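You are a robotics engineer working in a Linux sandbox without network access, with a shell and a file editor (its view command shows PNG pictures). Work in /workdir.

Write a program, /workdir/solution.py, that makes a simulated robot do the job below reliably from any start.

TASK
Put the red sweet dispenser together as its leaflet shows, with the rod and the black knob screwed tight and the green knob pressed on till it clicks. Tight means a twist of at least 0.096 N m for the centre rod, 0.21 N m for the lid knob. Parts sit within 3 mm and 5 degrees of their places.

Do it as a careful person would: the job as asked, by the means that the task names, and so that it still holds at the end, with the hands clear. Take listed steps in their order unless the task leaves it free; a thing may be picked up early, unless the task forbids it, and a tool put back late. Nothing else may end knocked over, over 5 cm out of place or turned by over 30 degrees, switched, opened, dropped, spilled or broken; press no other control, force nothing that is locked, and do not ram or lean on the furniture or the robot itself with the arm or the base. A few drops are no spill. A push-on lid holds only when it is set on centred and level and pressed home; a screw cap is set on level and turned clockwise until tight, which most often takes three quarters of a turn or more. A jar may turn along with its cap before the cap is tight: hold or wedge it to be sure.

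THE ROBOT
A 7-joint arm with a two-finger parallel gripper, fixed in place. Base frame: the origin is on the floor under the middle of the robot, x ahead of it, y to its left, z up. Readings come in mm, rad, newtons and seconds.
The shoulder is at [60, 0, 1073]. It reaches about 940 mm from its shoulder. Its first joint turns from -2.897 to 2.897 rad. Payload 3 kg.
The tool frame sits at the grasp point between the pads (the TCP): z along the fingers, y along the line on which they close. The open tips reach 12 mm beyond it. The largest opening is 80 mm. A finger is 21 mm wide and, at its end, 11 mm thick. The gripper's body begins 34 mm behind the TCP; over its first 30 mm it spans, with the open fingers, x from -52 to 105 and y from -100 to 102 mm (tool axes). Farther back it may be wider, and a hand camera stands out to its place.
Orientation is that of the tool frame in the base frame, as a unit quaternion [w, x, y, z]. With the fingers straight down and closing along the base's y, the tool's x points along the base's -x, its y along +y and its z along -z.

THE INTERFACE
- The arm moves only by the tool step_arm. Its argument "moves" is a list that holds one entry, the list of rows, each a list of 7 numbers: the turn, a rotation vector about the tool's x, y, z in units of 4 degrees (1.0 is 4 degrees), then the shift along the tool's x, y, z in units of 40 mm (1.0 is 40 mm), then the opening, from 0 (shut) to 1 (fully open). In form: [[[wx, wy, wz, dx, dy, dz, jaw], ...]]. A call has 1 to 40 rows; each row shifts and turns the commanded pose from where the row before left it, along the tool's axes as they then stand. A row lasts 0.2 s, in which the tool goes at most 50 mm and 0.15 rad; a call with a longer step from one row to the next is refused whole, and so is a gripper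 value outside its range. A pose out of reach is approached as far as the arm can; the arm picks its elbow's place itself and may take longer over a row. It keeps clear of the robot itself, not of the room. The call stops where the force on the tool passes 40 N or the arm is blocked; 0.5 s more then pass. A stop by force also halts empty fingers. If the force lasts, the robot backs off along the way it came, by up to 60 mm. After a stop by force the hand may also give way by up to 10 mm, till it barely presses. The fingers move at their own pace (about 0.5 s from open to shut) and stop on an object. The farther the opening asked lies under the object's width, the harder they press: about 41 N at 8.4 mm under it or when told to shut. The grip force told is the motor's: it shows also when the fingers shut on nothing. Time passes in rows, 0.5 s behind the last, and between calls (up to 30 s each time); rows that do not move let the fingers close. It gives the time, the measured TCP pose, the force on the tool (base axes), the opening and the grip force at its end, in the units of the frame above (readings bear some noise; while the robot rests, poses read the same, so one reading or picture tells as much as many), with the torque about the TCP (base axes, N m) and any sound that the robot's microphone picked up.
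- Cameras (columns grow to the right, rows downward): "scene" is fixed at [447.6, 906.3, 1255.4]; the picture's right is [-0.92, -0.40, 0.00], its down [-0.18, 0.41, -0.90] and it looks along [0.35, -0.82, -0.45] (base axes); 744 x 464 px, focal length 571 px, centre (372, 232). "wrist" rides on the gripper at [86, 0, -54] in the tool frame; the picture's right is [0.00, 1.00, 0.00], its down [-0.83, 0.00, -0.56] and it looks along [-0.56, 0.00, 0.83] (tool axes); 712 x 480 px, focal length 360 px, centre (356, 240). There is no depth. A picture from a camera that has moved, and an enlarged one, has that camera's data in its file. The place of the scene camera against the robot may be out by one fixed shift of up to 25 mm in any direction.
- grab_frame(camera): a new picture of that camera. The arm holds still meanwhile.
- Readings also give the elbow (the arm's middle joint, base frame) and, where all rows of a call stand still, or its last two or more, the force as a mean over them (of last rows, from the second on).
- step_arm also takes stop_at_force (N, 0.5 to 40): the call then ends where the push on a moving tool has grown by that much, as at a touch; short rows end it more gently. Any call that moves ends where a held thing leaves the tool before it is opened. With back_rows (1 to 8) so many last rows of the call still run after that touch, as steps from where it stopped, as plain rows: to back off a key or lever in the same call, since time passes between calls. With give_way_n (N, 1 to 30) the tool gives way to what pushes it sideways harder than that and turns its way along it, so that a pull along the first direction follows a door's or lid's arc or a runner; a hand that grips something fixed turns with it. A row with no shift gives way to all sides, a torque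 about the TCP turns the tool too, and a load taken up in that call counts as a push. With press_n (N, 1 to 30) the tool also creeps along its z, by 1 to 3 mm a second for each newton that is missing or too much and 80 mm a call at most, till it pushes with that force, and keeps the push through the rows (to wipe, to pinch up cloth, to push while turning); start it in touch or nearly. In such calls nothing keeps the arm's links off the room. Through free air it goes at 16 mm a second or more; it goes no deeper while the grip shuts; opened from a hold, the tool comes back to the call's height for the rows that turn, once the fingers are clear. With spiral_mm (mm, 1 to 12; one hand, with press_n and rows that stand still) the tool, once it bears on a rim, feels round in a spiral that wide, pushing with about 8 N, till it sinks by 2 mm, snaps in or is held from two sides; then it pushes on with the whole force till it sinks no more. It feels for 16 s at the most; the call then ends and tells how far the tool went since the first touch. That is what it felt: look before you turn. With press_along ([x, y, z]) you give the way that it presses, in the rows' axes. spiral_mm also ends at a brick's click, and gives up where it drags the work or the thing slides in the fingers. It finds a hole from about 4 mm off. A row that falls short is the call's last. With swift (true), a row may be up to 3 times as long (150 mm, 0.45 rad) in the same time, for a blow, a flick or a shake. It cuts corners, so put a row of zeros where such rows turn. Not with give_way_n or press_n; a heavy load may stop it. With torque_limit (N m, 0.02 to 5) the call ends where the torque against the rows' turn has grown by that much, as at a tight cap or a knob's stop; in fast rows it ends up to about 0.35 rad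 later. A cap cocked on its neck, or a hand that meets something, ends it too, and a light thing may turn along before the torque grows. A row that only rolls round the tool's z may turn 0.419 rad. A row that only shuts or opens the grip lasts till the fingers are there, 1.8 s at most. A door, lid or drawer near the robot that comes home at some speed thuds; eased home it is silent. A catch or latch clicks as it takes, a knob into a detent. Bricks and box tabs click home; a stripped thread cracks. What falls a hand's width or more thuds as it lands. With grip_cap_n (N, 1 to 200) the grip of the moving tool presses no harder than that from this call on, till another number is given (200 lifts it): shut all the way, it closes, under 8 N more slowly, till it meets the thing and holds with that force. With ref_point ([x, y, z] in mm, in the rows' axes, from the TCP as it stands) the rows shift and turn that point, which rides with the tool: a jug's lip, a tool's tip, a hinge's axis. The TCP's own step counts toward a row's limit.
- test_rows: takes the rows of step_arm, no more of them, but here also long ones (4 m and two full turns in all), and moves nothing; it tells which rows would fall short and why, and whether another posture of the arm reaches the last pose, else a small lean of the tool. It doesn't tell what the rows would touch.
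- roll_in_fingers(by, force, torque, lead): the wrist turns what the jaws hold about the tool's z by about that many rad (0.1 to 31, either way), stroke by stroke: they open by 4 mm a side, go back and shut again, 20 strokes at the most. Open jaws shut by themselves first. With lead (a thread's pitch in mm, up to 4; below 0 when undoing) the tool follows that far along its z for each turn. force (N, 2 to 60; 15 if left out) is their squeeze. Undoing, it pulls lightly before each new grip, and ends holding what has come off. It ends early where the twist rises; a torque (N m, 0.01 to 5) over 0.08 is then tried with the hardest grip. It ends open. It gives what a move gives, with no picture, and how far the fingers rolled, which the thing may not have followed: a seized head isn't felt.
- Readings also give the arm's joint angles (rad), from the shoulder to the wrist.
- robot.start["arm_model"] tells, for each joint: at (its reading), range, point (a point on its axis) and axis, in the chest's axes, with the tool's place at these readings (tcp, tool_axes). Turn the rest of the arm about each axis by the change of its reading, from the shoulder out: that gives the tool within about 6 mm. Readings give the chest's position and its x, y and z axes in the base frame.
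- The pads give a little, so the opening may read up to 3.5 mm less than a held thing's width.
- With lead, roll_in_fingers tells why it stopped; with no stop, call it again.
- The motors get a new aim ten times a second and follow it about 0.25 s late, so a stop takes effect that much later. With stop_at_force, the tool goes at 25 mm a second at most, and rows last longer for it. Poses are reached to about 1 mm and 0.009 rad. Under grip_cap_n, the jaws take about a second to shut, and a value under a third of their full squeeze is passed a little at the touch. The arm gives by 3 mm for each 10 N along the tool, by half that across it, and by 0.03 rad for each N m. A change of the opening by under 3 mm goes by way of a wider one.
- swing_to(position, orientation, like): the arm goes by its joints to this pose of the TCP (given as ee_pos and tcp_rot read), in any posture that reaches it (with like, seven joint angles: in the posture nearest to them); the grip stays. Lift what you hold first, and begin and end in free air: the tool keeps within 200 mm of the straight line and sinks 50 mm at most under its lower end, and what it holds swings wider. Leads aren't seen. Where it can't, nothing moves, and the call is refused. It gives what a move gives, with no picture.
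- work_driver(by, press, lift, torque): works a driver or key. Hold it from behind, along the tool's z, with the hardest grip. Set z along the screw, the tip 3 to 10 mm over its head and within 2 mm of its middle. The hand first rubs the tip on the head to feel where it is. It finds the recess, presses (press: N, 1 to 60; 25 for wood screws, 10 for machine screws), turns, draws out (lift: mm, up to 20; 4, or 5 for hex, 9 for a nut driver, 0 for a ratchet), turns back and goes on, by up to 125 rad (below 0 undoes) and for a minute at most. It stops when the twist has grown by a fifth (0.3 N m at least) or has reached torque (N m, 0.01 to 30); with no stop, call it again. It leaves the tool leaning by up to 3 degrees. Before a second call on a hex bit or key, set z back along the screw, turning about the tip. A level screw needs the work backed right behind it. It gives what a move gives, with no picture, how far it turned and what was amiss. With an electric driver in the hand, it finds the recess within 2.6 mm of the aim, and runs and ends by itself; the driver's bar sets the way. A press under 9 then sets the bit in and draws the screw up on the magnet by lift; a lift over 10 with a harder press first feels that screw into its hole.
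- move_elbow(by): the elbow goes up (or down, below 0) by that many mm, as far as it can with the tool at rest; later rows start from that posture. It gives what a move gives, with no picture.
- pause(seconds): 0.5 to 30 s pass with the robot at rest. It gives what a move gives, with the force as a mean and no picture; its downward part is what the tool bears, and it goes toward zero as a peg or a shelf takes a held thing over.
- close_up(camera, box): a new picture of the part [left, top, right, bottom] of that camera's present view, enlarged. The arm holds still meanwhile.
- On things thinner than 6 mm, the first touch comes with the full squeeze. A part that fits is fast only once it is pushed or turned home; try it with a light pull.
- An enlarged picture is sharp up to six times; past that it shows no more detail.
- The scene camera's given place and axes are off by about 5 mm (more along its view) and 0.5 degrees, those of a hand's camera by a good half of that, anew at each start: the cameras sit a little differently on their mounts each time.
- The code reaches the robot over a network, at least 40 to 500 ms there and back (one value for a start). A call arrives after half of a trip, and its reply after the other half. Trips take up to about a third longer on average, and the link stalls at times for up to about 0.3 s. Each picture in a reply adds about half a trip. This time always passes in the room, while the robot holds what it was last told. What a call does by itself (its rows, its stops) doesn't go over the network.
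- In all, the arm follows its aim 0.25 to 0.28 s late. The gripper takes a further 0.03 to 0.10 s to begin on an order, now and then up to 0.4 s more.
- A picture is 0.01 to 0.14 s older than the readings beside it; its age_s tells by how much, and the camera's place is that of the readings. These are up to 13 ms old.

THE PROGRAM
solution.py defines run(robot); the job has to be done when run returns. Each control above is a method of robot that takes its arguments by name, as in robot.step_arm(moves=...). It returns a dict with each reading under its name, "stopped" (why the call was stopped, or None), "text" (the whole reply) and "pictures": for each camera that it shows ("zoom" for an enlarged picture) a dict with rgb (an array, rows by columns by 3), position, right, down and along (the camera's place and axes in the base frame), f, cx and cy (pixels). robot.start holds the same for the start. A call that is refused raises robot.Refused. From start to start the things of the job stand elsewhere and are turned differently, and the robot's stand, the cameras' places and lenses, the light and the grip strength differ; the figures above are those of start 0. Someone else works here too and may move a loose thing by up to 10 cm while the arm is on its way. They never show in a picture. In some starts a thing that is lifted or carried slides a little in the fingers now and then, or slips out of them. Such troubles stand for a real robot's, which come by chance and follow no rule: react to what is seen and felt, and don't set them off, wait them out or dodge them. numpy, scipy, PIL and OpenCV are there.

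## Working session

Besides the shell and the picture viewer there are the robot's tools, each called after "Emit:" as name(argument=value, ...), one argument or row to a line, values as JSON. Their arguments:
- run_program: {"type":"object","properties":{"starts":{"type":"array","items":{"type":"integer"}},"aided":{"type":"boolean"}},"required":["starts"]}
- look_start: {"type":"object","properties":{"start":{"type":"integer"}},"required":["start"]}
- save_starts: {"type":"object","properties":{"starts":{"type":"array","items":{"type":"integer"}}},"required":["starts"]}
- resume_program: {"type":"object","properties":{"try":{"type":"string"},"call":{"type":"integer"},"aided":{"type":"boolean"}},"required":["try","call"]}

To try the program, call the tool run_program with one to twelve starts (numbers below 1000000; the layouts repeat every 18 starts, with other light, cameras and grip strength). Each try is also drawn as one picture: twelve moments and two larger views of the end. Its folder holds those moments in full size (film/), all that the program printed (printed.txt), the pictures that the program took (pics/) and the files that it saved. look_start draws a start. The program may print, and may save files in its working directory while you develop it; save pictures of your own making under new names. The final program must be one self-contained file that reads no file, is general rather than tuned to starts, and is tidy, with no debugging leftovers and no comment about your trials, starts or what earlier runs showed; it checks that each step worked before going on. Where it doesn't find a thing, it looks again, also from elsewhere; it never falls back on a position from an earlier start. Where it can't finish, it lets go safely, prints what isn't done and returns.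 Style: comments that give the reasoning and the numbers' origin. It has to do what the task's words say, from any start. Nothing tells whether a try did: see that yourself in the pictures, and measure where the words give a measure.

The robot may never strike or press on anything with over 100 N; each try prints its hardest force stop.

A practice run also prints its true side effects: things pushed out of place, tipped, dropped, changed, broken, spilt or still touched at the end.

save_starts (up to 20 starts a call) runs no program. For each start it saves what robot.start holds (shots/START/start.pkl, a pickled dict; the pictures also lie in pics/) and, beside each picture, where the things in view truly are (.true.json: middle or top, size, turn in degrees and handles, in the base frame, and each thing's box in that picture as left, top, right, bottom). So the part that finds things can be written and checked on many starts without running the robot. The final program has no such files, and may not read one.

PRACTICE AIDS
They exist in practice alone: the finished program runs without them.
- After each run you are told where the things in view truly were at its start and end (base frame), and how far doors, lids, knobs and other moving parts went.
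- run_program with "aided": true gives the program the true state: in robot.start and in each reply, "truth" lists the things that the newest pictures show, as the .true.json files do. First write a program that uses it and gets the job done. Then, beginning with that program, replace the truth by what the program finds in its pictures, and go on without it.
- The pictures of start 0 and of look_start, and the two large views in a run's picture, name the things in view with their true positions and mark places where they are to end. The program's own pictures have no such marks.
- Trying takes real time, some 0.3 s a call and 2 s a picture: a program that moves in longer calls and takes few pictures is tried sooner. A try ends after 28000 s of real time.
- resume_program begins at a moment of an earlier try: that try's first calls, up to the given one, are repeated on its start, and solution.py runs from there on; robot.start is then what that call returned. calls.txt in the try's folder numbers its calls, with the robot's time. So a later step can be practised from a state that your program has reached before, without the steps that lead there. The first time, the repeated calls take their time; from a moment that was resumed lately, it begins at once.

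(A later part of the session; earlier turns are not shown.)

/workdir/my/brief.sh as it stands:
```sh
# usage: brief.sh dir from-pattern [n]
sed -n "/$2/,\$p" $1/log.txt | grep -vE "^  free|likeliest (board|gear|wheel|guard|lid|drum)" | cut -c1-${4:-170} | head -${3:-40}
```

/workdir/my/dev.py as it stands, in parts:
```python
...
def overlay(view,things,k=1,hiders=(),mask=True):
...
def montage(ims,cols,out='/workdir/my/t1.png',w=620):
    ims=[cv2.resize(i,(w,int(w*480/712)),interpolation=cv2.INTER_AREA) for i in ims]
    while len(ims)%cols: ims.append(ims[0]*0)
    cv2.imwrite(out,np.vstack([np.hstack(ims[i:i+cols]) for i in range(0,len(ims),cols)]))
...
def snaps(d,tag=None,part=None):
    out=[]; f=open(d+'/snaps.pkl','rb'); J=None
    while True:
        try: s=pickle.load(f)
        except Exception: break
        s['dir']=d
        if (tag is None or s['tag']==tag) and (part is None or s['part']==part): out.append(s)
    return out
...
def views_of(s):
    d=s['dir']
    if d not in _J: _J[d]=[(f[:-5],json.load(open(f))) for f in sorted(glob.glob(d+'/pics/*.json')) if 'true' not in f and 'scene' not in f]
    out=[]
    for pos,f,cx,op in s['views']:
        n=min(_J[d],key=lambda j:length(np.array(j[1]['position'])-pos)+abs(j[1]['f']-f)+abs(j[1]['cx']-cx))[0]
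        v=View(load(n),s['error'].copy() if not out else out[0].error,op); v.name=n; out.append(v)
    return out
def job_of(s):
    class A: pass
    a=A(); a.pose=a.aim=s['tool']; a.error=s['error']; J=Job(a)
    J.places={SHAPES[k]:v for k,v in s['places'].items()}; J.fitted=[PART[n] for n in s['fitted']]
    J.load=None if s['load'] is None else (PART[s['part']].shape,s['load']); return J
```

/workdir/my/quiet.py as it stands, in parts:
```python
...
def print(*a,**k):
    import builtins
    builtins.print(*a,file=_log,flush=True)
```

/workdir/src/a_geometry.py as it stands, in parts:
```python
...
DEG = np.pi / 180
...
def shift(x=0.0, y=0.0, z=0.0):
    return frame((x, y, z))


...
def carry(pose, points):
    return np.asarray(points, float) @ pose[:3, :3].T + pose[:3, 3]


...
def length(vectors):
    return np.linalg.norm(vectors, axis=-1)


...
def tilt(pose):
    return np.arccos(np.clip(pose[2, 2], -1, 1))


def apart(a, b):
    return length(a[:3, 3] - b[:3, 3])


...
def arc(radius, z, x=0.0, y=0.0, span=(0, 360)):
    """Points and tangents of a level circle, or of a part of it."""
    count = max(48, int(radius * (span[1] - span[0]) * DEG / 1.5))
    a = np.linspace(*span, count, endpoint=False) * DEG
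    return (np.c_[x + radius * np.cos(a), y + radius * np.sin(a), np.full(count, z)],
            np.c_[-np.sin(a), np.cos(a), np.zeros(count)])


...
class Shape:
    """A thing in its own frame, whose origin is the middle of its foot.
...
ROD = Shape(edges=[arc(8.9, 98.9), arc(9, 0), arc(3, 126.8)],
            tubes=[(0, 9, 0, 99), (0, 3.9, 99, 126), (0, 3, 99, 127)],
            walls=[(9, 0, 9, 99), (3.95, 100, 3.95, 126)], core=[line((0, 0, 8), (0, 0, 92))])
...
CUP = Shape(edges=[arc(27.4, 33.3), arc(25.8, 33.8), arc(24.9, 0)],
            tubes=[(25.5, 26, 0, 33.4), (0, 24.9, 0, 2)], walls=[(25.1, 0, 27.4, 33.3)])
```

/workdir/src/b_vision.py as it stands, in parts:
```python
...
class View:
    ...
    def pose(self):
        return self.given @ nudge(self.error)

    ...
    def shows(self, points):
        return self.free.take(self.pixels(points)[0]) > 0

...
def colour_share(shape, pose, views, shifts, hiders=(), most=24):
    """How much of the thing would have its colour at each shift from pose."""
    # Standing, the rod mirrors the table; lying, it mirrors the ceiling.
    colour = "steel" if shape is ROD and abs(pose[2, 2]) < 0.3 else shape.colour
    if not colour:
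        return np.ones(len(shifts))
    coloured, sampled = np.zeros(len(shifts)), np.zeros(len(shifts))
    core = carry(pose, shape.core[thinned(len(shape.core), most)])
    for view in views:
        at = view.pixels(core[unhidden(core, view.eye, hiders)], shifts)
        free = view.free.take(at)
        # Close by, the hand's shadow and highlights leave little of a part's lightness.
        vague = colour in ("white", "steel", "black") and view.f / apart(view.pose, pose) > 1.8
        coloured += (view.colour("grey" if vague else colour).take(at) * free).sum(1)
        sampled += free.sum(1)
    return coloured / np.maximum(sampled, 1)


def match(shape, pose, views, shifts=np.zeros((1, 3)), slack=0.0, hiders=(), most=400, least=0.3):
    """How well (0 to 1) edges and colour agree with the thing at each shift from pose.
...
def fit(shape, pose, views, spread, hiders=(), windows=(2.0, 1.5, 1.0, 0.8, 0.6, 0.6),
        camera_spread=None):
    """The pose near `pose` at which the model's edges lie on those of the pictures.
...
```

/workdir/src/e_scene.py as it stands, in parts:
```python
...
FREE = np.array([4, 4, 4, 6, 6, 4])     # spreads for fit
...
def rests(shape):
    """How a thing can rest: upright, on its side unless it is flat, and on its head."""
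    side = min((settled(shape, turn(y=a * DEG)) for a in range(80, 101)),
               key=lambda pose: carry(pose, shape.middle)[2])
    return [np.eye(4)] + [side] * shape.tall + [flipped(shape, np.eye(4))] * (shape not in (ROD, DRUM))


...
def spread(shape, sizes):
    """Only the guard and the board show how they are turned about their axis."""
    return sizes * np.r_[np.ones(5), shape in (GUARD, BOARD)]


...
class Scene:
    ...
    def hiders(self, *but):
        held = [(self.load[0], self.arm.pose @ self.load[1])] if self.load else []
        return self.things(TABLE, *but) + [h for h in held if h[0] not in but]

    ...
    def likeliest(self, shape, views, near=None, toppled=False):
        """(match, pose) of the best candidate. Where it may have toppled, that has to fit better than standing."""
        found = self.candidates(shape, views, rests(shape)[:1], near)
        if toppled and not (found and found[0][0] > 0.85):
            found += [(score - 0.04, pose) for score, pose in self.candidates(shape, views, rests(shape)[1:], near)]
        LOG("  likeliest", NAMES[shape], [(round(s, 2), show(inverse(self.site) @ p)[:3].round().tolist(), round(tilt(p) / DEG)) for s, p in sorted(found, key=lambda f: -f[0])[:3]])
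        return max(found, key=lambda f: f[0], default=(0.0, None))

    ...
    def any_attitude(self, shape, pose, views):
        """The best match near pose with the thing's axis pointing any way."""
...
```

```bash
cd /workdir; sh my/brief.sh runs/030_start63 "RESULT cup" 50 200; cat my/dev.py; cat my/t50.py
```

```text
RESULT cup upright 0 486.8
  likeliest rod [(0.72, [49.0, -318.0, 12.0], 0), (0.37, [180.0, -218.0, 0.0], 0), (0.35, [17.0, -269.0, 12.0], 0)]
inspect rod 0.72 0.83 [  49.43 -318.08   12.  ] 0 true[-0.1 -0.8  0.2]
grip rod ending 1.21 [-20.32 611.12 849.94   0.32  -5.     0.  ]
last look 0.77 [0.01 0.02 0.  ] true[-0.1 -0.8  0.2]
gripped 17.2 23.7 [ 0.19 -0.08 -0.2 ] [ 0.35 -0.11 -0.97  0.04 -0.01 -0.06]
  in hand [0.7  0.7  0.71] [0. 0. 0. 0. 0. 0.] true[-0.6 -0.9 -0.1] 
  in hand [0.67 0.69 0.68 0.69 0.69 0.68] [0. 0. 0. 0. 0. 0.] true[-0.7 -0.3  0.4] 
SETBACK rod it slipped out of the fingers 0.0 [ -67.08 -334.48  133.51] 531.5
  likeliest rod [(0.71, [-142.0, -368.0, 9.0], 90), (0.7, [-138.0, -366.0, 9.0], 90), (0.69, [-137.0, -366.0, 9.0], 90)]
  joints differ [-0.48 -0.08  0.01  2.53 -0.15  0.87 -0.47] [-0.337, -0.082, -0.138, 2.534, -0.168, 0.869, -0.454]
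inspect rod 0.0 0.78 [-141.97 -367.78    9.  ] 90 true[ 0.7 -1.6 -0.1] tilt 90
grip rod ending 3.79 [-29.03 415.58 753.57 -44.11  -0.     0.  ]
last look 0.72 [ 0.   -0.48  0.  ] true[ 0.3 -2.  -0.1] tilt 90
gripped 17.0 23.7 [-0.12 -0.27 -0.24] [-1.11 -0.31 -0.19 -0.02  0.16  0.04]
  in hand [0.65 0.7  0.7 ] [ 0.  0. -0.  0.  0.  0.] true[-1.8 -0.5 -0.4] tilt 90 
  in hand [0.82 0.87 0.87 0.87 0.88 0.86] [ 0.  0. -0.  0.  0.  0.] true[-2.1 -0.2 -0. ] tilt 90 
    [228 swing_to] the held thing left the tool; the commanded pose is now the measured one []
  joints differ [-0.48  0.15  0.    2.6  -0.    0.39 -1.  ] [-0.44, 0.103, -0.065, 2.674, 0.023, 0.367, 0.75]
SETBACK rod the held thing left the tool; the commanded pose is now the measured one 0.0 [-159.95 -306.9   102.4 ] 594.6
RESULT rod FAILED rod: the held thing left the tool; the commanded pose is now the measured one
import glob,sys,os,json
for _f in sorted(glob.glob('/workdir/src/*.py')): exec(compile(open(_f).read(),_f,'exec'))
np.set_printoptions(precision=2,suppress=True,linewidth=170)
def load(p):
    p=p[:-4] if p.endswith('.png') else p
    d=json.load(open(p+'.json')); d={k:(np.array(v) if isinstance(v,list) else v) for k,v in d.items()}
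    d['rgb']=cv2.imread(p+'.png')[:,:,::-1].copy(); return d
def overlay(view,things,k=1,hiders=(),mask=True):
    im=cv2.resize(view.image[:,:,::-1],None,fx=k,fy=k,interpolation=cv2.INTER_CUBIC).clip(0,255)
    im=(255*(im/255)**.65).astype(np.uint8)
    if mask:
        cs,_=cv2.findContours(cv2.resize(view.free,None,fx=k,fy=k,interpolation=cv2.INTER_NEAREST),cv2.RETR_LIST,cv2.CHAIN_APPROX_NONE); cv2.drawContours(im,cs,-1,(255,0,255),1)
    for sh,T in things:
        p,n=visible_edges(sh,T,view,hiders,200)
        for q in view.project(carry(T,p)):
            if abs(q).max()<3000: cv2.circle(im,(int(((q[0]+.5)*k-.5)*16),int(((q[1]+.5)*k-.5)*16)),13,(255,255,0),-1,cv2.LINE_AA,4)
    return im
def montage(ims,cols,out='/workdir/my/t1.png',w=620):
    ims=[cv2.resize(i,(w,int(w*480/712)),interpolation=cv2.INTER_AREA) for i in ims]
    while len(ims)%cols: ims.append(ims[0]*0)
    cv2.imwrite(out,np.vstack([np.hstack(ims[i:i+cols]) for i in range(0,len(ims),cols)]))
def show(T): return np.r_[T[:3,3],rotvec(T)/DEG]
def resid(shape_edges,base_shape,T,views,w=0.8,hiders=()):
    """per-curve radial / vertical correction"""
    for e in shape_edges:
        sh=Shape(edges=[e],tubes=base_shape.tubes,boxes=base_shape.boxes,opaque=base_shape.opaque); A=[];b=[];W=[];N=0
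        for v in views:
            p,t=sh.edges(carry(inverse(T),v.eye),9999)
            if not len(p): continue
            s=v.shows(carry(T,p))
            for o,oT in hiders: s&=~o.hides(carry(inverse(oT)@T,p),carry(inverse(oT),v.eye))
            p,t=p[s],t[s]
            if len(p)<3: continue
            n=v.normals(carry(T,p),t@T[:3,:3].T); at=v.project(carry(T,p)); sc=v.scale(T[:3,3])
            m,wt=nearest_edges(v,at,n,max(1.5,w*sc)); out=np.cross(t,UP)
            A.append(np.array([((v.project(carry(T,p+d))-at)*n).sum(1) for d in (out,UP,np.array([1,0,0]),np.array([0,1,0]))]).T/sc); b.append(m/sc); W.append(wt); N+=len(p)
        if not A: continue
        A,b,W=np.vstack(A),np.concatenate(b),np.concatenate(W); x=np.zeros(4)
        for i in range(10):
            ww=W/(1+((b-A@x)/.2)**2)**2; x=np.linalg.solve((A.T*ww)@A+.3*np.eye(4),(A.T*ww)@b)
        print('  curve',e[0][0],'dr,dz,dx,dy',x,'mad %.2f'%np.median(abs(b-A@x)),'w %.2f'%W.mean(),N)
_B={0:(694,81,-90),2:(363,477,-45),9:(544,81,-90),14:(644,31,-90)}
_P={0:(838,-143,-83),1:(699,-182,-77),2:(620,339,-46),3:(437,-602,-134),4:(742,157,-48),5:(551,454,-53),6:(605,397,-42),7:(634,397,-44),8:(552,294,-45),9:(633,-155,-90),10:(633,351,-54),11:(610,377,-20),12:(591,423,-41),13:(620,357,-55),14:(738,-230,-85),15:(503,419,-59),16:(537,500,-45),17:(317,-466,-125)}
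def truth(i):
    t={}
    for f in glob.glob(f'/workdir/shots/{i}/pics/*.true.json'):
        for x in json.load(open(f))['things']: t[x['name']]=x
    b=_B.get(i) or (*t['dispenser base']['centre'][:2],t['dispenser base']['yaw'])
    out={'site':shift(b[0],b[1],740)@turn(z=(b[2]+90)*DEG)@shift(39.5,23.5),'peg board':shift(*_P[i][:2],740)@turn(z=_P[i][2]*DEG)}
    for n,x in t.items():
        if n not in('dispenser base','peg board'):
            T=shift(*x['centre'][:2],x['foot_top_z'][0])@turn(z=(x['yaw']+90)*DEG)
            out[n]=T@shift(12) if n=='guard plate' else T
    return out
def stage1(i,err):
    d='/workdir/runs/%s_start%d/'%('010' if i<9 else '011',i)
    F=sorted(glob.glob(d+'pics/*_wrist.png'))[1:]
    return [View(load(f),err,80) for f in F]
def resid2(curves,solid,items,w=0.8,dof=(1,1,0,0)):
    """items: (pose, view, hiders); per-curve correction over all of them"""
    for e in curves:
        sh=Shape(edges=[e],tubes=solid.tubes,boxes=solid.boxes,opaque=solid.opaque); A=[];b=[];W=[]
        for T,v,hiders in items:
            p,t=sh.edges(carry(inverse(T),v.eye),9999)
            if not len(p): continue
            s=v.shows(carry(T,p))
            for o,oT in hiders: s&=~o.hides(carry(inverse(oT)@T,p),carry(inverse(oT),v.eye))
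            p,t=p[s],t[s]
            if len(p)<3: continue
            n=v.normals(carry(T,p),t@T[:3,:3].T); at=v.project(carry(T,p)); sc=v.scale(T[:3,3])
            m,wt=nearest_edges(v,at,n,max(1.5,w*sc)); out=np.cross(t,UP)
            A.append(np.array([((v.project(carry(T,p+d))-at)*n).sum(1) for d in (out,UP,np.array([1,0,0]),np.array([0,1,0]))]).T/sc*dof); b.append(m/sc); W.append(wt)
        if not A: continue
        A,b,W=np.vstack(A),np.concatenate(b),np.concatenate(W); x=np.zeros(4)
        for i in range(10):
            ww=W/(1+((b-A@x)/.25)**2)**2; x=np.linalg.solve((A.T*ww)@A+.3*np.eye(4),(A.T*ww)@b)
        print('  curve',e[0][0],'dr,dz,dx,dy',x,'mad %.2f'%np.median(abs(b-A@x)),'w %.2f'%W.mean(),len(W))
LOG=print
NAMES = {p.shape: p.name for p in PARTS} | {BOARD: "board"}
TNAMES={'drive gear':GEAR,'portion wheel':WHEEL,'guard plate':GUARD,'dispenser drum':DRUM,'dispenser lid':LID,'catch cup':CUP,'centre rod':ROD,'lid knob':BLACK_KNOB,'turning knob':GREEN_KNOB,'peg board':BOARD}
np.set_printoptions(legacy='1.25')
import pickle
SNAP=lambda *a:None; TRUE=lambda *a:''
SHAPES={v:k for k,v in NAMES.items()}|{'base':BASE,'table':TABLE,'leaflet':LEAFLET,'shelving':SHELVING}
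PART={p.name:p for p in PARTS}
def snaps(d,tag=None,part=None):
    out=[]; f=open(d+'/snaps.pkl','rb'); J=None
    while True:
        try: s=pickle.load(f)
        except Exception: break
        s['dir']=d
        if (tag is None or s['tag']==tag) and (part is None or s['part']==part): out.append(s)
    return out
_J={}
def views_of(s):
    d=s['dir']
    if d not in _J: _J[d]=[(f[:-5],json.load(open(f))) for f in sorted(glob.glob(d+'/pics/*.json')) if 'true' not in f and 'scene' not in f]
    out=[]
    for pos,f,cx,op in s['views']:
        n=min(_J[d],key=lambda j:length(np.array(j[1]['position'])-pos)+abs(j[1]['f']-f)+abs(j[1]['cx']-cx))[0]
        v=View(load(n),s['error'].copy() if not out else out[0].error,op); v.name=n; out.append(v)
    return out
def job_of(s):
    class A: pass
    a=A(); a.pose=a.aim=s['tool']; a.error=s['error']; J=Job(a)
    J.places={SHAPES[k]:v for k,v in s['places'].items()}; J.fitted=[PART[n] for n in s['fitted']]
    J.load=None if s['load'] is None else (PART[s['part']].shape,s['load']); return J
exec(open('my/t47.py').read().split("if __name__=='__main__':\n  for d")[0])
def crop(v,c,r=34,size=230):
    q=v.project(np.array(c,float)); h=int(r*v.scale(np.array(c,float)))
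    im=(255*(v.image[:,:,::-1].clip(0,255)/255)**.7).astype(np.uint8); im=cv2.copyMakeBorder(im,400,400,400,400,cv2.BORDER_CONSTANT)
    x,y=(q+400).astype(int).clip(h,[1512-h,1280-h]); return cv2.resize(im[y-h:y+h,x-h:x+h],(size,size),interpolation=cv2.INTER_CUBIC)
if __name__=='__main__':
  tiles=[]
  for d in sorted(glob.glob('runs/025_*')):
    for name in ('black knob','green knob'):
        seen=set()
        for s in snaps(d,'inspect',name):
            t=s['truth'].get(_TN[name])
            if not t or t.get('tilt',0)<30 or t['centre'][2]<700 or length(carry(s['pose'],PART[name].shape.middle)-t['centre'])>40: continue
            key=round(t['tilt']/30)
            if key in seen: continue
            seen.add(key)
            for v in views_of(s):
                im=crop(v,t['centre']); cv2.putText(im,'%s t%d e%d'%(d[-2:],t['tilt'],tilt(s['pose'])/DEG),(3,16),0,.55,(0,255,255),1); tiles.append(im)
  while len(tiles)%8: tiles.append(tiles[0]*0)
  cv2.imwrite('my/t1.png',np.vstack([np.hstack(tiles[i:i+8]) for i in range(0,len(tiles),8)])); print(len(tiles)); print(t)
```

```bash
cd /workdir; export OMP_NUM_THREADS=1 OPENBLAS_NUM_THREADS=1; cat > my/t61.py <<'E'
exec(open('my/dev.py').read())
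ims=[]
for d in ('runs/030_start57','runs/030_start58','runs/030_start55'):
    S=[s for s in snaps(d,'inspect','cup') if s['truth'].get('catch cup',{}).get('tilt',0)>30]
    S=[s for s in S if length(carry(s['pose'],CUP.middle)-s['truth']['catch cup']['centre'])<20][:1]
    for s in S:
        print(d,s['truth']['catch cup'])
        for v in views_of(s)[:3]:
            ims.append(overlay(v,[(CUP,s['pose'])]))
montage(ims,3,w=560)
E
timeout 300 python3 -u my/t61.py
```

```text
runs/030_start57 {'name': 'catch cup', 'centre': [354.0, -365.0, 766.0], 'size': [55.0, 54.0, 34.0], 'yaw': 131.0, 'tilt': 85, 'foot_top_z': [738.0, 794.0]}
runs/030_start58 {'name': 'catch cup', 'centre': [621.0, -39.0, 766.0], 'size': [55.0, 54.0, 34.0], 'yaw': -69.0, 'tilt': 86, 'foot_top_z': [736.0, 795.0]}
runs/030_start55 {'name': 'catch cup', 'centre': [508.0, -96.0, 766.0], 'size': [55.0, 54.0, 34.0], 'yaw': 179.0, 'tilt': 85, 'foot_top_z': [734.0, 799.0]}
```

View /workdir/my/t1.png

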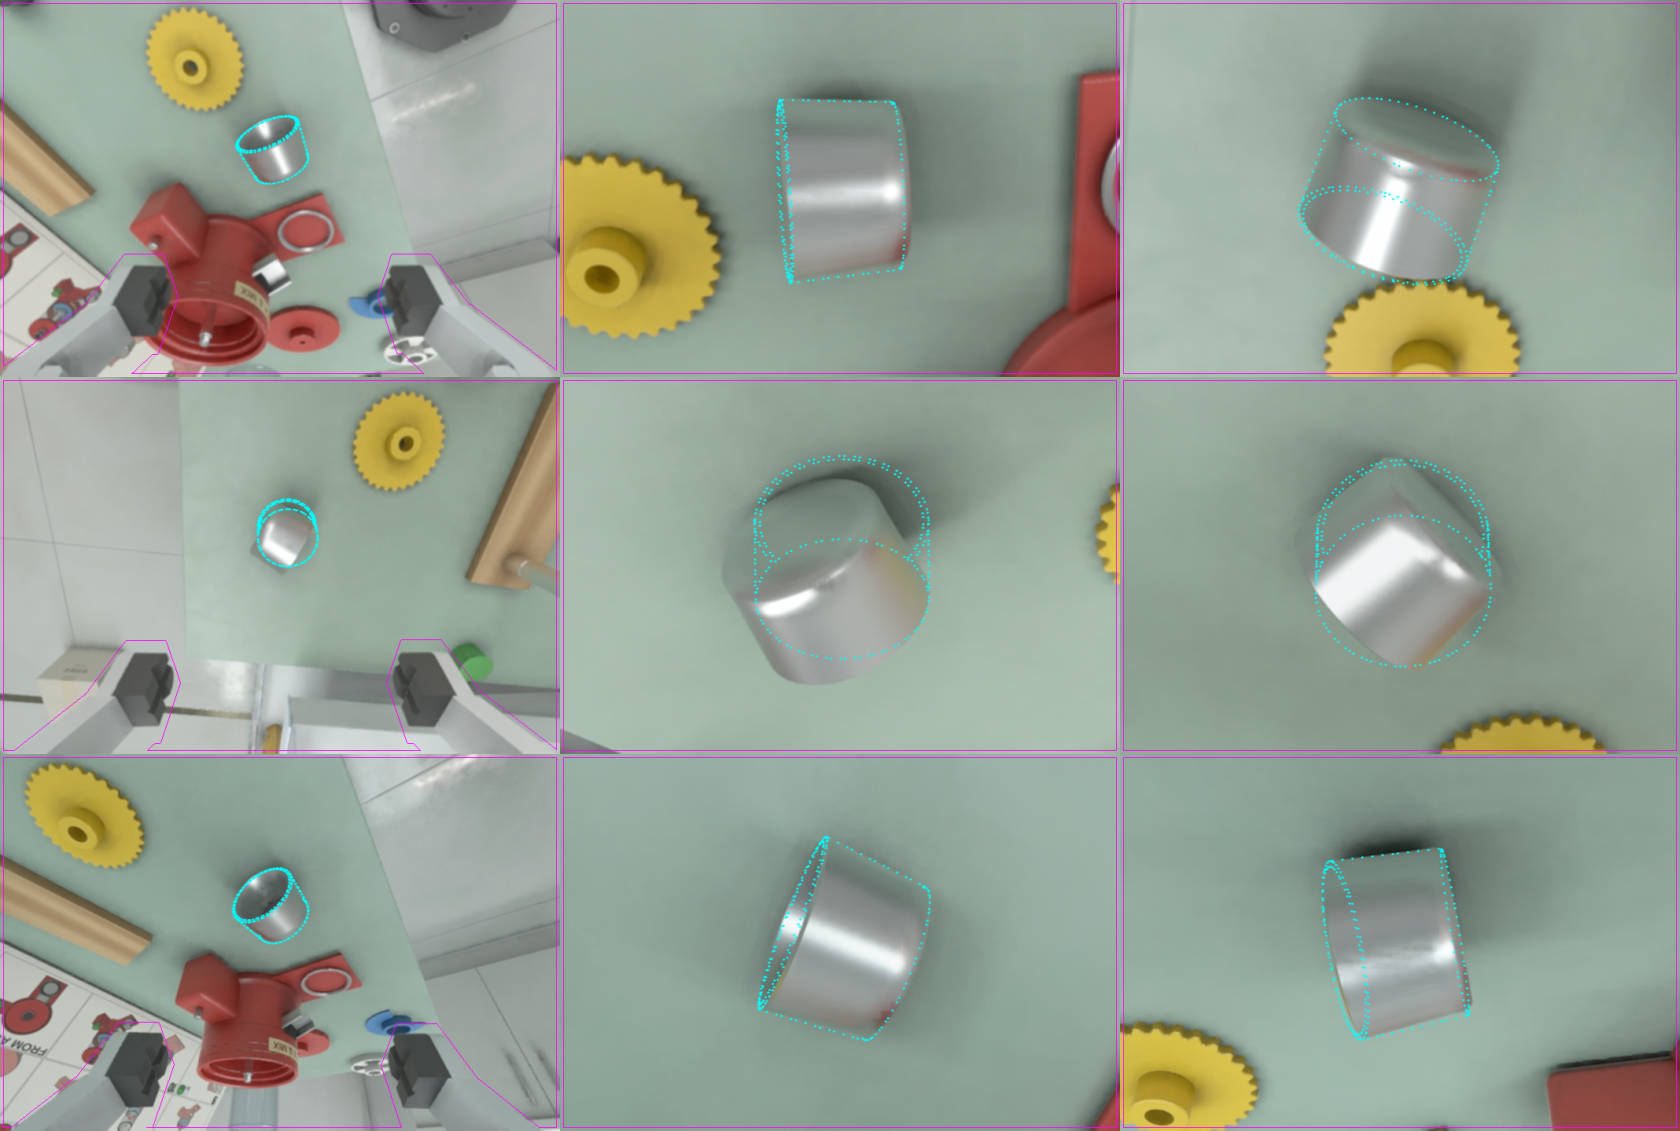

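```bash
cd /workdir; export OMP_NUM_THREADS=1 OPENBLAS_NUM_THREADS=1; cp -r src my/src_030
python3 - <<'E'
import re
p='src/a_geometry.py'; s=open(p).read()
s=s.replace("""            tubes=[(25.5, 26, 0, 33.4), (0, 24.9, 0, 2)], walls=[(25.1, 0, 27.4, 33.3)])""","""            tubes=[(25.5, 26, 0, 33.4), (0, 24.9, 0, 2)], walls=[(25.1, 0, 27.4, 33.3)],
            opaque=[(0, 24.9, 0, 2), (24, 25.2, 0, 14), (25, 26.2, 13, 33)], core=[arc(8, 10), arc(8, 24)])""")
open(p,'w').write(s)
p='src/b_vision.py'; s=open(p).read()
s=s.replace("""    # Standing, the rod mirrors the table; lying, it mirrors the ceiling.
    colour = "steel" if shape is ROD and abs(pose[2, 2]) < 0.3 else shape.colour""","""    # Standing, the steel parts mirror the table; lying, they mirror the ceiling.
    colour = "steel" if shape in (ROD, CUP) and abs(pose[2, 2]) < 0.3 else shape.colour""")
open(p,'w').write(s)
E
cat > my/t62.py <<'E'
exec(open('my/dev.py').read())
LOG=lambda *a:None
print([round(tilt(r)/DEG) for r in rests(CUP)])
ims=[]
for d in sorted(glob.glob('runs/030_*')+glob.glob('runs/029_*')+glob.glob('runs/025_*')):
    S=[s for s in snaps(d,'inspect','cup') if s['truth'].get('catch cup',{}).get('tilt',0)>30]
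    for s in S[:12]:
        t=s['truth']['catch cup']; c=np.array(t['centre']); V=views_of(s); J=job_of(s)
        if c[2]<700 or not V[0].shows(c[None])[0]: continue
        near=shift(*c[:2],740)
        sc,p=J.likeliest(CUP,V[:1],near,toppled=True)
        out=[d[-11:],t['tilt'],'likeliest %.2f err %.0f tilt %.0f'%(sc,length(carry(p,CUP.middle)-c),tilt(p)/DEG)]
        if length(carry(s['pose'],CUP.middle)-c)<20:
            sc,p=J.any_attitude(CUP,s['pose'],V); out+=['any %.2f err %.0f tilt %.0f'%(sc,length(carry(p,CUP.middle)-c),tilt(p)/DEG)]
        print(*out)
E
timeout 550 python3 -u my/t62.py
```

```text
[0, 88, 180]
025_start37 166 likeliest 0.75 err 6 tilt 0 any 0.82 err 4 tilt 167
025_start37 85 likeliest 0.77 err 134 tilt 180 any 0.75 err 3 tilt 88
025_start38 85 likeliest 0.73 err 3 tilt 88 any 0.69 err 11 tilt 90
025_start38 85 likeliest 0.60 err 10 tilt 0 any 0.69 err 5 tilt 79
025_start38 85 likeliest 0.54 err 9 tilt 180 any 0.72 err 29 tilt 149
025_start38 85 likeliest 0.53 err 16 tilt 0 any 0.72 err 28 tilt 148
025_start38 85 likeliest 0.53 err 16 tilt 0 any 0.72 err 28 tilt 149
025_start38 85 likeliest 0.53 err 16 tilt 0 any 0.69 err 5 tilt 79
025_start38 85 likeliest 0.53 err 16 tilt 0 any 0.70 err 27 tilt 150
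025_start40 180 likeliest 0.81 err 2 tilt 180 any 0.71 err 2 tilt 180
025_start40 180 likeliest 0.85 err 2 tilt 180 any 0.79 err 1 tilt 180
025_start40 180 likeliest 0.86 err 2 tilt 180 any 0.74 err 1 tilt 180
025_start40 85 likeliest 0.75 err 104 tilt 0 any 0.71 err 2 tilt 88
025_start40 85 likeliest 0.75 err 111 tilt 180
025_start40 85 likeliest 0.73 err 2 tilt 88 any 0.61 err 1 tilt 88
025_start40 85 likeliest 0.71 err 10 tilt 0 any 0.80 err 2 tilt 88
025_start44 180 likeliest 0.75 err 2 tilt 180
025_start44 180 likeliest 0.87 err 3 tilt 180
025_start44 180 likeliest 0.79 err 1 tilt 180 any 0.73 err 2 tilt 180
025_start49 85 likeliest 0.84 err 2 tilt 88 any 0.80 err 2 tilt 88
025_start49 85 likeliest 0.71 err 2 tilt 88 any 0.76 err 1 tilt 88
029_start54 85 likeliest 0.85 err 3 tilt 88 any 0.69 err 2 tilt 88
029_start54 85 likeliest 0.77 err 122 tilt 180 any 0.66 err 2 tilt 88
029_start54 85 likeliest 0.79 err 3 tilt 88 any 0.73 err 2 tilt 88
029_start58 85 likeliest 0.87 err 3 tilt 88 any 0.74 err 2 tilt 88
029_start62 85 likeliest 0.86 err 1 tilt 88 any 0.73 err 1 tilt 88
030_start55 85 likeliest 0.84 err 3 tilt 88 any 0.69 err 2 tilt 88
030_start55 85 likeliest 0.72 err 1 tilt 88 any 0.72 err 3 tilt 89
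030_start57 85 likeliest 0.80 err 2 tilt 88 any 0.68 err 2 tilt 88
030_start57 85 likeliest 0.67 err 2 tilt 88
030_start58 86 likeliest 0.74 err 2 tilt 88
030_start58 86 likeliest 0.72 err 1 tilt 88
```

```bash
cd /workdir; export OMP_NUM_THREADS=1 OPENBLAS_NUM_THREADS=1
sed -i 's/shape in (ROD, CUP) and abs(pose\[2, 2\]) < 0.3/shape in (ROD, CUP) and pose[2, 2] < 0.3/' src/b_vision.py
sed -i 's/core=\[arc(8, 10), arc(8, 24)\])/core=[arc(8, 6), arc(8, 16)])/' src/a_geometry.py
(timeout 550 python3 -u my/t62.py > my/o62.txt 2>&1 &)
cat > my/t63.py <<'E'
exec(open('my/dev.py').read())
LOG=lambda *a:None
OLD=Shape(edges=[arc(27.4, 33.3), arc(25.8, 33.8), arc(24.9, 0)],
            tubes=[(25.5, 26, 0, 33.4), (0, 24.9, 0, 2)], walls=[(25.1, 0, 27.4, 33.3)])
for d in sorted(glob.glob('runs/024_*')):
    out=[]
    for s in snaps(d,None,'cup'):
        V=views_of(s); J=job_of(s); h=J.hiders(CUP)
        r=[]
        for sh in (OLD,CUP):
            p=fit(sh,s['pose'],V,spread(sh,FREE/2),h,(1.5,1,.8,.6)); r.append((match(sh,p,V,slack=.7,hiders=h)[0],p))
        out.append('%s %.2f/%.2f %.1f'%(s['tag'][:4],r[0][0],r[1][0],apart(r[0][1],r[1][1])))
    print(d[-2:],' | '.join(out))
E
timeout 550 python3 -u my/t63.py; sleep 100; cat my/o62.txt
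```

```text
[0, 88, 180]
025_start37 166 likeliest 0.75 err 6 tilt 0 any 0.82 err 4 tilt 167
025_start37 85 likeliest 0.70 err 3 tilt 88 any 0.75 err 3 tilt 88
025_start38 85 likeliest 0.73 err 3 tilt 88 any 0.69 err 11 tilt 90
025_start38 85 likeliest 0.67 err 4 tilt 88 any 0.67 err 27 tilt 148
025_start38 85 likeliest 0.56 err 9 tilt 88 any 0.70 err 10 tilt 149
025_start38 85 likeliest 0.68 err 3 tilt 88 any 0.72 err 28 tilt 148Traceback (most recent call last):
  File "/workdir/my/t63.py", line 8, in <module>
    V=views_of(s); J=job_of(s); h=J.hiders(CUP)
  File "<string>", line 100, in views_of
ValueError: min() iterable argument is empty
```

```bash
cd /workdir; export OMP_NUM_THREADS=1 OPENBLAS_NUM_THREADS=1; for d in runs/024_*; do echo $d $(ls $d/pics | wc -l); done; df -h . | tail -1; sed -i "s/glob.glob('runs\/024_\*')/[d for d in glob.glob('runs\/024_*')+glob.glob('runs\/023_*') if len(glob.glob(d+'\/pics\/*.json'))>20]/" my/t63.py;  timeout 500 python3 -u my/t63.py; cat my/o62.txt
```

```text
runs/024_start20 0
runs/024_start21 0
runs/024_start23 0
runs/024_start24 0
runs/024_start25 0
runs/024_start28 0
runs/024_start29 0
runs/024_start31 0
runs/024_start32 0
runs/024_start33 0
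runs/024_start34 0
runs/024_start35 0
/dev/vda        252G  2.9G   79G   4% /
[0, 88, 180]
025_start37 166 likeliest 0.75 err 6 tilt 0 any 0.82 err 4 tilt 167
025_start37 85 likeliest 0.70 err 3 tilt 88 any 0.75 err 3 tilt 88
025_start38 85 likeliest 0.73 err 3 tilt 88 any 0.69 err 11 tilt 90
025_start38 85 likeliest 0.67 err 4 tilt 88 any 0.67 err 27 tilt 148
025_start38 85 likeliest 0.56 err 9 tilt 88 any 0.70 err 10 tilt 149
025_start38 85 likeliest 0.68 err 3 tilt 88 any 0.72 err 28 tilt 148
025_start38 85 likeliest 0.68 err 3 tilt 88 any 0.71 err 28 tilt 149ls: cannot access 'runs/024_start20/pics': No such file or directory
ls: cannot access 'runs/024_start21/pics': No such file or directory
ls: cannot access 'runs/024_start23/pics': No such file or directory
ls: cannot access 'runs/024_start24/pics': No such file or directory
ls: cannot access 'runs/024_start25/pics': No such file or directory
ls: cannot access 'runs/024_start28/pics': No such file or directory
ls: cannot access 'runs/024_start29/pics': No such file or directory
ls: cannot access 'runs/024_start31/pics': No such file or directory
ls: cannot access 'runs/024_start32/pics': No such file or directory
ls: cannot access 'runs/024_start33/pics': No such file or directory
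ls: cannot access 'runs/024_start34/pics': No such file or directory
ls: cannot access 'runs/024_start35/pics': No such file or directory
```

```bash
cd /workdir; export OMP_NUM_THREADS=1 OPENBLAS_NUM_THREADS=1; sed -i "s/glob.glob('runs\/024_\*')+glob.glob('runs\/023_\*')/glob.glob('runs\/0[23]*')/; s/for s in snaps(d,None,'cup'):/for s in [s for s in snaps(d,None,'cup') if tilt(s['pose'])<.1 and length(carry(s['pose'],CUP.middle)-s['truth'].get('catch cup',{}).get('centre',0))<5][:6]:/" my/t63.py;  timeout 500 python3 -u my/t63.py; sleep 200; cat my/o62.txt
```

```text
36 insp 0.85/0.85 0.1 | last 0.83/0.85 0.0 | load 0.83/0.85 0.0 | insp 0.86/0.88 0.0
37 insp 0.86/0.87 0.1 | last 0.87/0.89 0.1 | load 0.86/0.86 0.1 | load 0.85/0.91 0.8 | insp 0.91/0.91 0.1
38 insp 0.87/0.89 0.1 | insp 0.87/0.89 0.0 | last 0.91/0.93 0.0 | load 0.83/0.84 0.0
39 insp 0.87/0.90 0.0 | last 0.91/0.93 0.1 | load 0.87/0.86 0.2 | insp 0.87/0.88 0.0
40 insp 0.87/0.88 0.0 | last 0.86/0.89 0.0 | load 0.85/0.87 0.0 | insp 0.88/0.88 0.2
41 insp 0.85/0.87 0.0 | last 0.85/0.88 0.0 | load 0.83/0.85 0.1 | insp 0.89/0.90 0.0
44 insp 0.89/0.89 0.1 | last 0.89/0.91 0.1 | load 0.87/0.89 0.2
45 insp 0.88/0.89 0.3 | last 0.86/0.89 0.0 | load 0.88/0.88 0.0
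46 insp 0.86/0.87 0.3 | last 0.89/0.91 0.0 | load 0.86/0.88 0.1 | insp 0.85/0.88 0.2
48 insp 0.87/0.89 0.0 | last 0.89/0.91 0.0 | load 0.84/0.85 0.1 | insp 0.86/0.87 0.1
49 insp 0.87/0.88 0.0 | last 0.88/0.90 0.0 | load 0.88/0.88 0.0 | load 0.86/0.89 0.4 | insp 0.89/0.89 0.1
53 insp 0.88/0.88 0.1 | last 0.88/0.90 0.0 | load 0.88/0.89 0.1
54 insp 0.87/0.88 0.0 | last 0.81/0.90 0.4 | load 0.85/0.90 0.4 | load 0.85/0.92 0.5
57 insp 0.89/0.91 0.1 | last 0.82/0.90 0.3 | load 0.85/0.83 0.3 | load 0.91/0.88 0.4
58 insp 0.86/0.88 0.1 | last 0.83/0.91 0.8 | load 0.90/0.83 0.5 | load 0.86/0.86 0.7 | load 0.84/0.72 1.4 | insp 0.87/0.87 0.1
62 insp 0.87/0.87 0.1 | last 0.82/0.89 0.5 | load 0.81/0.89 0.3 | insp 0.82/0.84 0.0 | last 0.82/0.90 0.3 | load 0.79/0.85 0.1
55 insp 0.87/0.87 0.2 | last 0.84/0.92 2.1 | load 0.79/0.73 1.2 | load 0.85/0.75 0.4 | load 0.87/0.85 0.2 | insp 0.87/0.90 0.0
57 insp 0.87/0.89 0.1 | last 0.76/0.78 1.1 | load 0.62/0.62 0.6 | load 0.90/0.95 0.4
58 insp 0.85/0.88 0.0 | last 0.87/0.88 0.0 | load 0.75/0.75 0.1 | load 0.89/0.89 0.0
63 insp 0.87/0.91 0.1 | last 0.89/0.90 0.0 | load 0.82/0.83 0.1 | load 0.87/0.87 0.0 | load 0.78/0.78 0.0 | insp 0.86/0.89 0.0
[0, 88, 180]
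025_start37 166 likeliest 0.75 err 6 tilt 0 any 0.82 err 4 tilt 167
025_start37 85 likeliest 0.70 err 3 tilt 88 any 0.75 err 3 tilt 88
025_start38 85 likeliest 0.73 err 3 tilt 88 any 0.69 err 11 tilt 90
025_start38 85 likeliest 0.67 err 4 tilt 88 any 0.67 err 27 tilt 148
025_start38 85 likeliest 0.56 err 9 tilt 88 any 0.70 err 10 tilt 149
025_start38 85 likeliest 0.68 err 3 tilt 88 any 0.72 err 28 tilt 148
025_start38 85 likeliest 0.68 err 3 tilt 88 any 0.71 err 28 tilt 149
025_start38 85 likeliest 0.68 err 3 tilt 88 any 0.69 err 27 tilt 151
025_start38 85 likeliest 0.68 err 3 tilt 88 any 0.69 err 26 tilt 151
025_start40 180 likeliest 0.81 err 2 tilt 180 any 0.71 err 2 tilt 180
025_start40 180 likeliest 0.76 err 3 tilt 0 any 0.79 err 1 tilt 180
025_start40 180 likeliest 0.73 err 2 tilt 180 any 0.74 err 1 tilt 180
025_start40 85 likeliest 0.75 err 104 tilt 0 any 0.71 err 2 tilt 88
025_start40 85 likeliest 0.73 err 2 tilt 88
025_start40 85 likeliest 0.73 err 2 tilt 88 any 0.61 err 1 tilt 88
025_start40 85 likeliest 0.71 err 10 tilt 0 any 0.81 err 2 tilt 88
025_start44 180 likeliest 0.75 err 2 tilt 180
025_start44 180 likeliest 0.87 err 3 tilt 180
025_start44 180 likeliest 0.74 err 3 tilt 0 any 0.00 err 6 tilt 1
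025_start49 85 likeliest 0.84 err 2 tilt 88 any 0.80 err 2 tilt 88
025_start49 85 likeliest 0.71 err 2 tilt 88 any 0.76 err 1 tilt 88
029_start54 85 likeliest 0.85 err 3 tilt 88 any 0.69 err 2 tilt 88
029_start54 85 likeliest 0.71 err 2 tilt 88 any 0.66 err 2 tilt 88
029_start54 85 likeliest 0.79 err 3 tilt 88 any 0.73 err 2 tilt 88
029_start58 85 likeliest 0.87 err 3 tilt 88 any 0.74 err 2 tilt 88
029_start62 85 likeliest 0.86 err 1 tilt 88 any 0.73 err 1 tilt 88
030_start55 85 likeliest 0.84 err 3 tilt 88 any 0.69 err 2 tilt 88
```

```bash
cd /workdir; export OMP_NUM_THREADS=1 OPENBLAS_NUM_THREADS=1; pkill -f t62.py
python3 - <<'E'
p='src/b_vision.py'; s=open(p).read()
a="""    # Standing, the steel parts mirror the table; lying, they mirror the ceiling.
    colour = "steel" if shape in (ROD, CUP) and pose[2, 2] < 0.3 else shape.colour
"""
b="""    # Standing, the steel parts mirror what is round them; lying, they mirror the ceiling.
    colour = shape.colour
    if shape in (ROD, CUP) and pose[2, 2] < 0.3:
        colour = "steel" if pose[2, 2] > -0.3 else "grey"
"""
assert a in s; open(p,'w').write(s.replace(a,b))
E
cat my/build.sh; sh my/build.sh; python3 -c "import solution"; rm -f log.txt snaps.pkl; cp -r src my/src_031
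```

```text
cd /workdir; cat src/*.py my/debug.py $1 > solution.py
```

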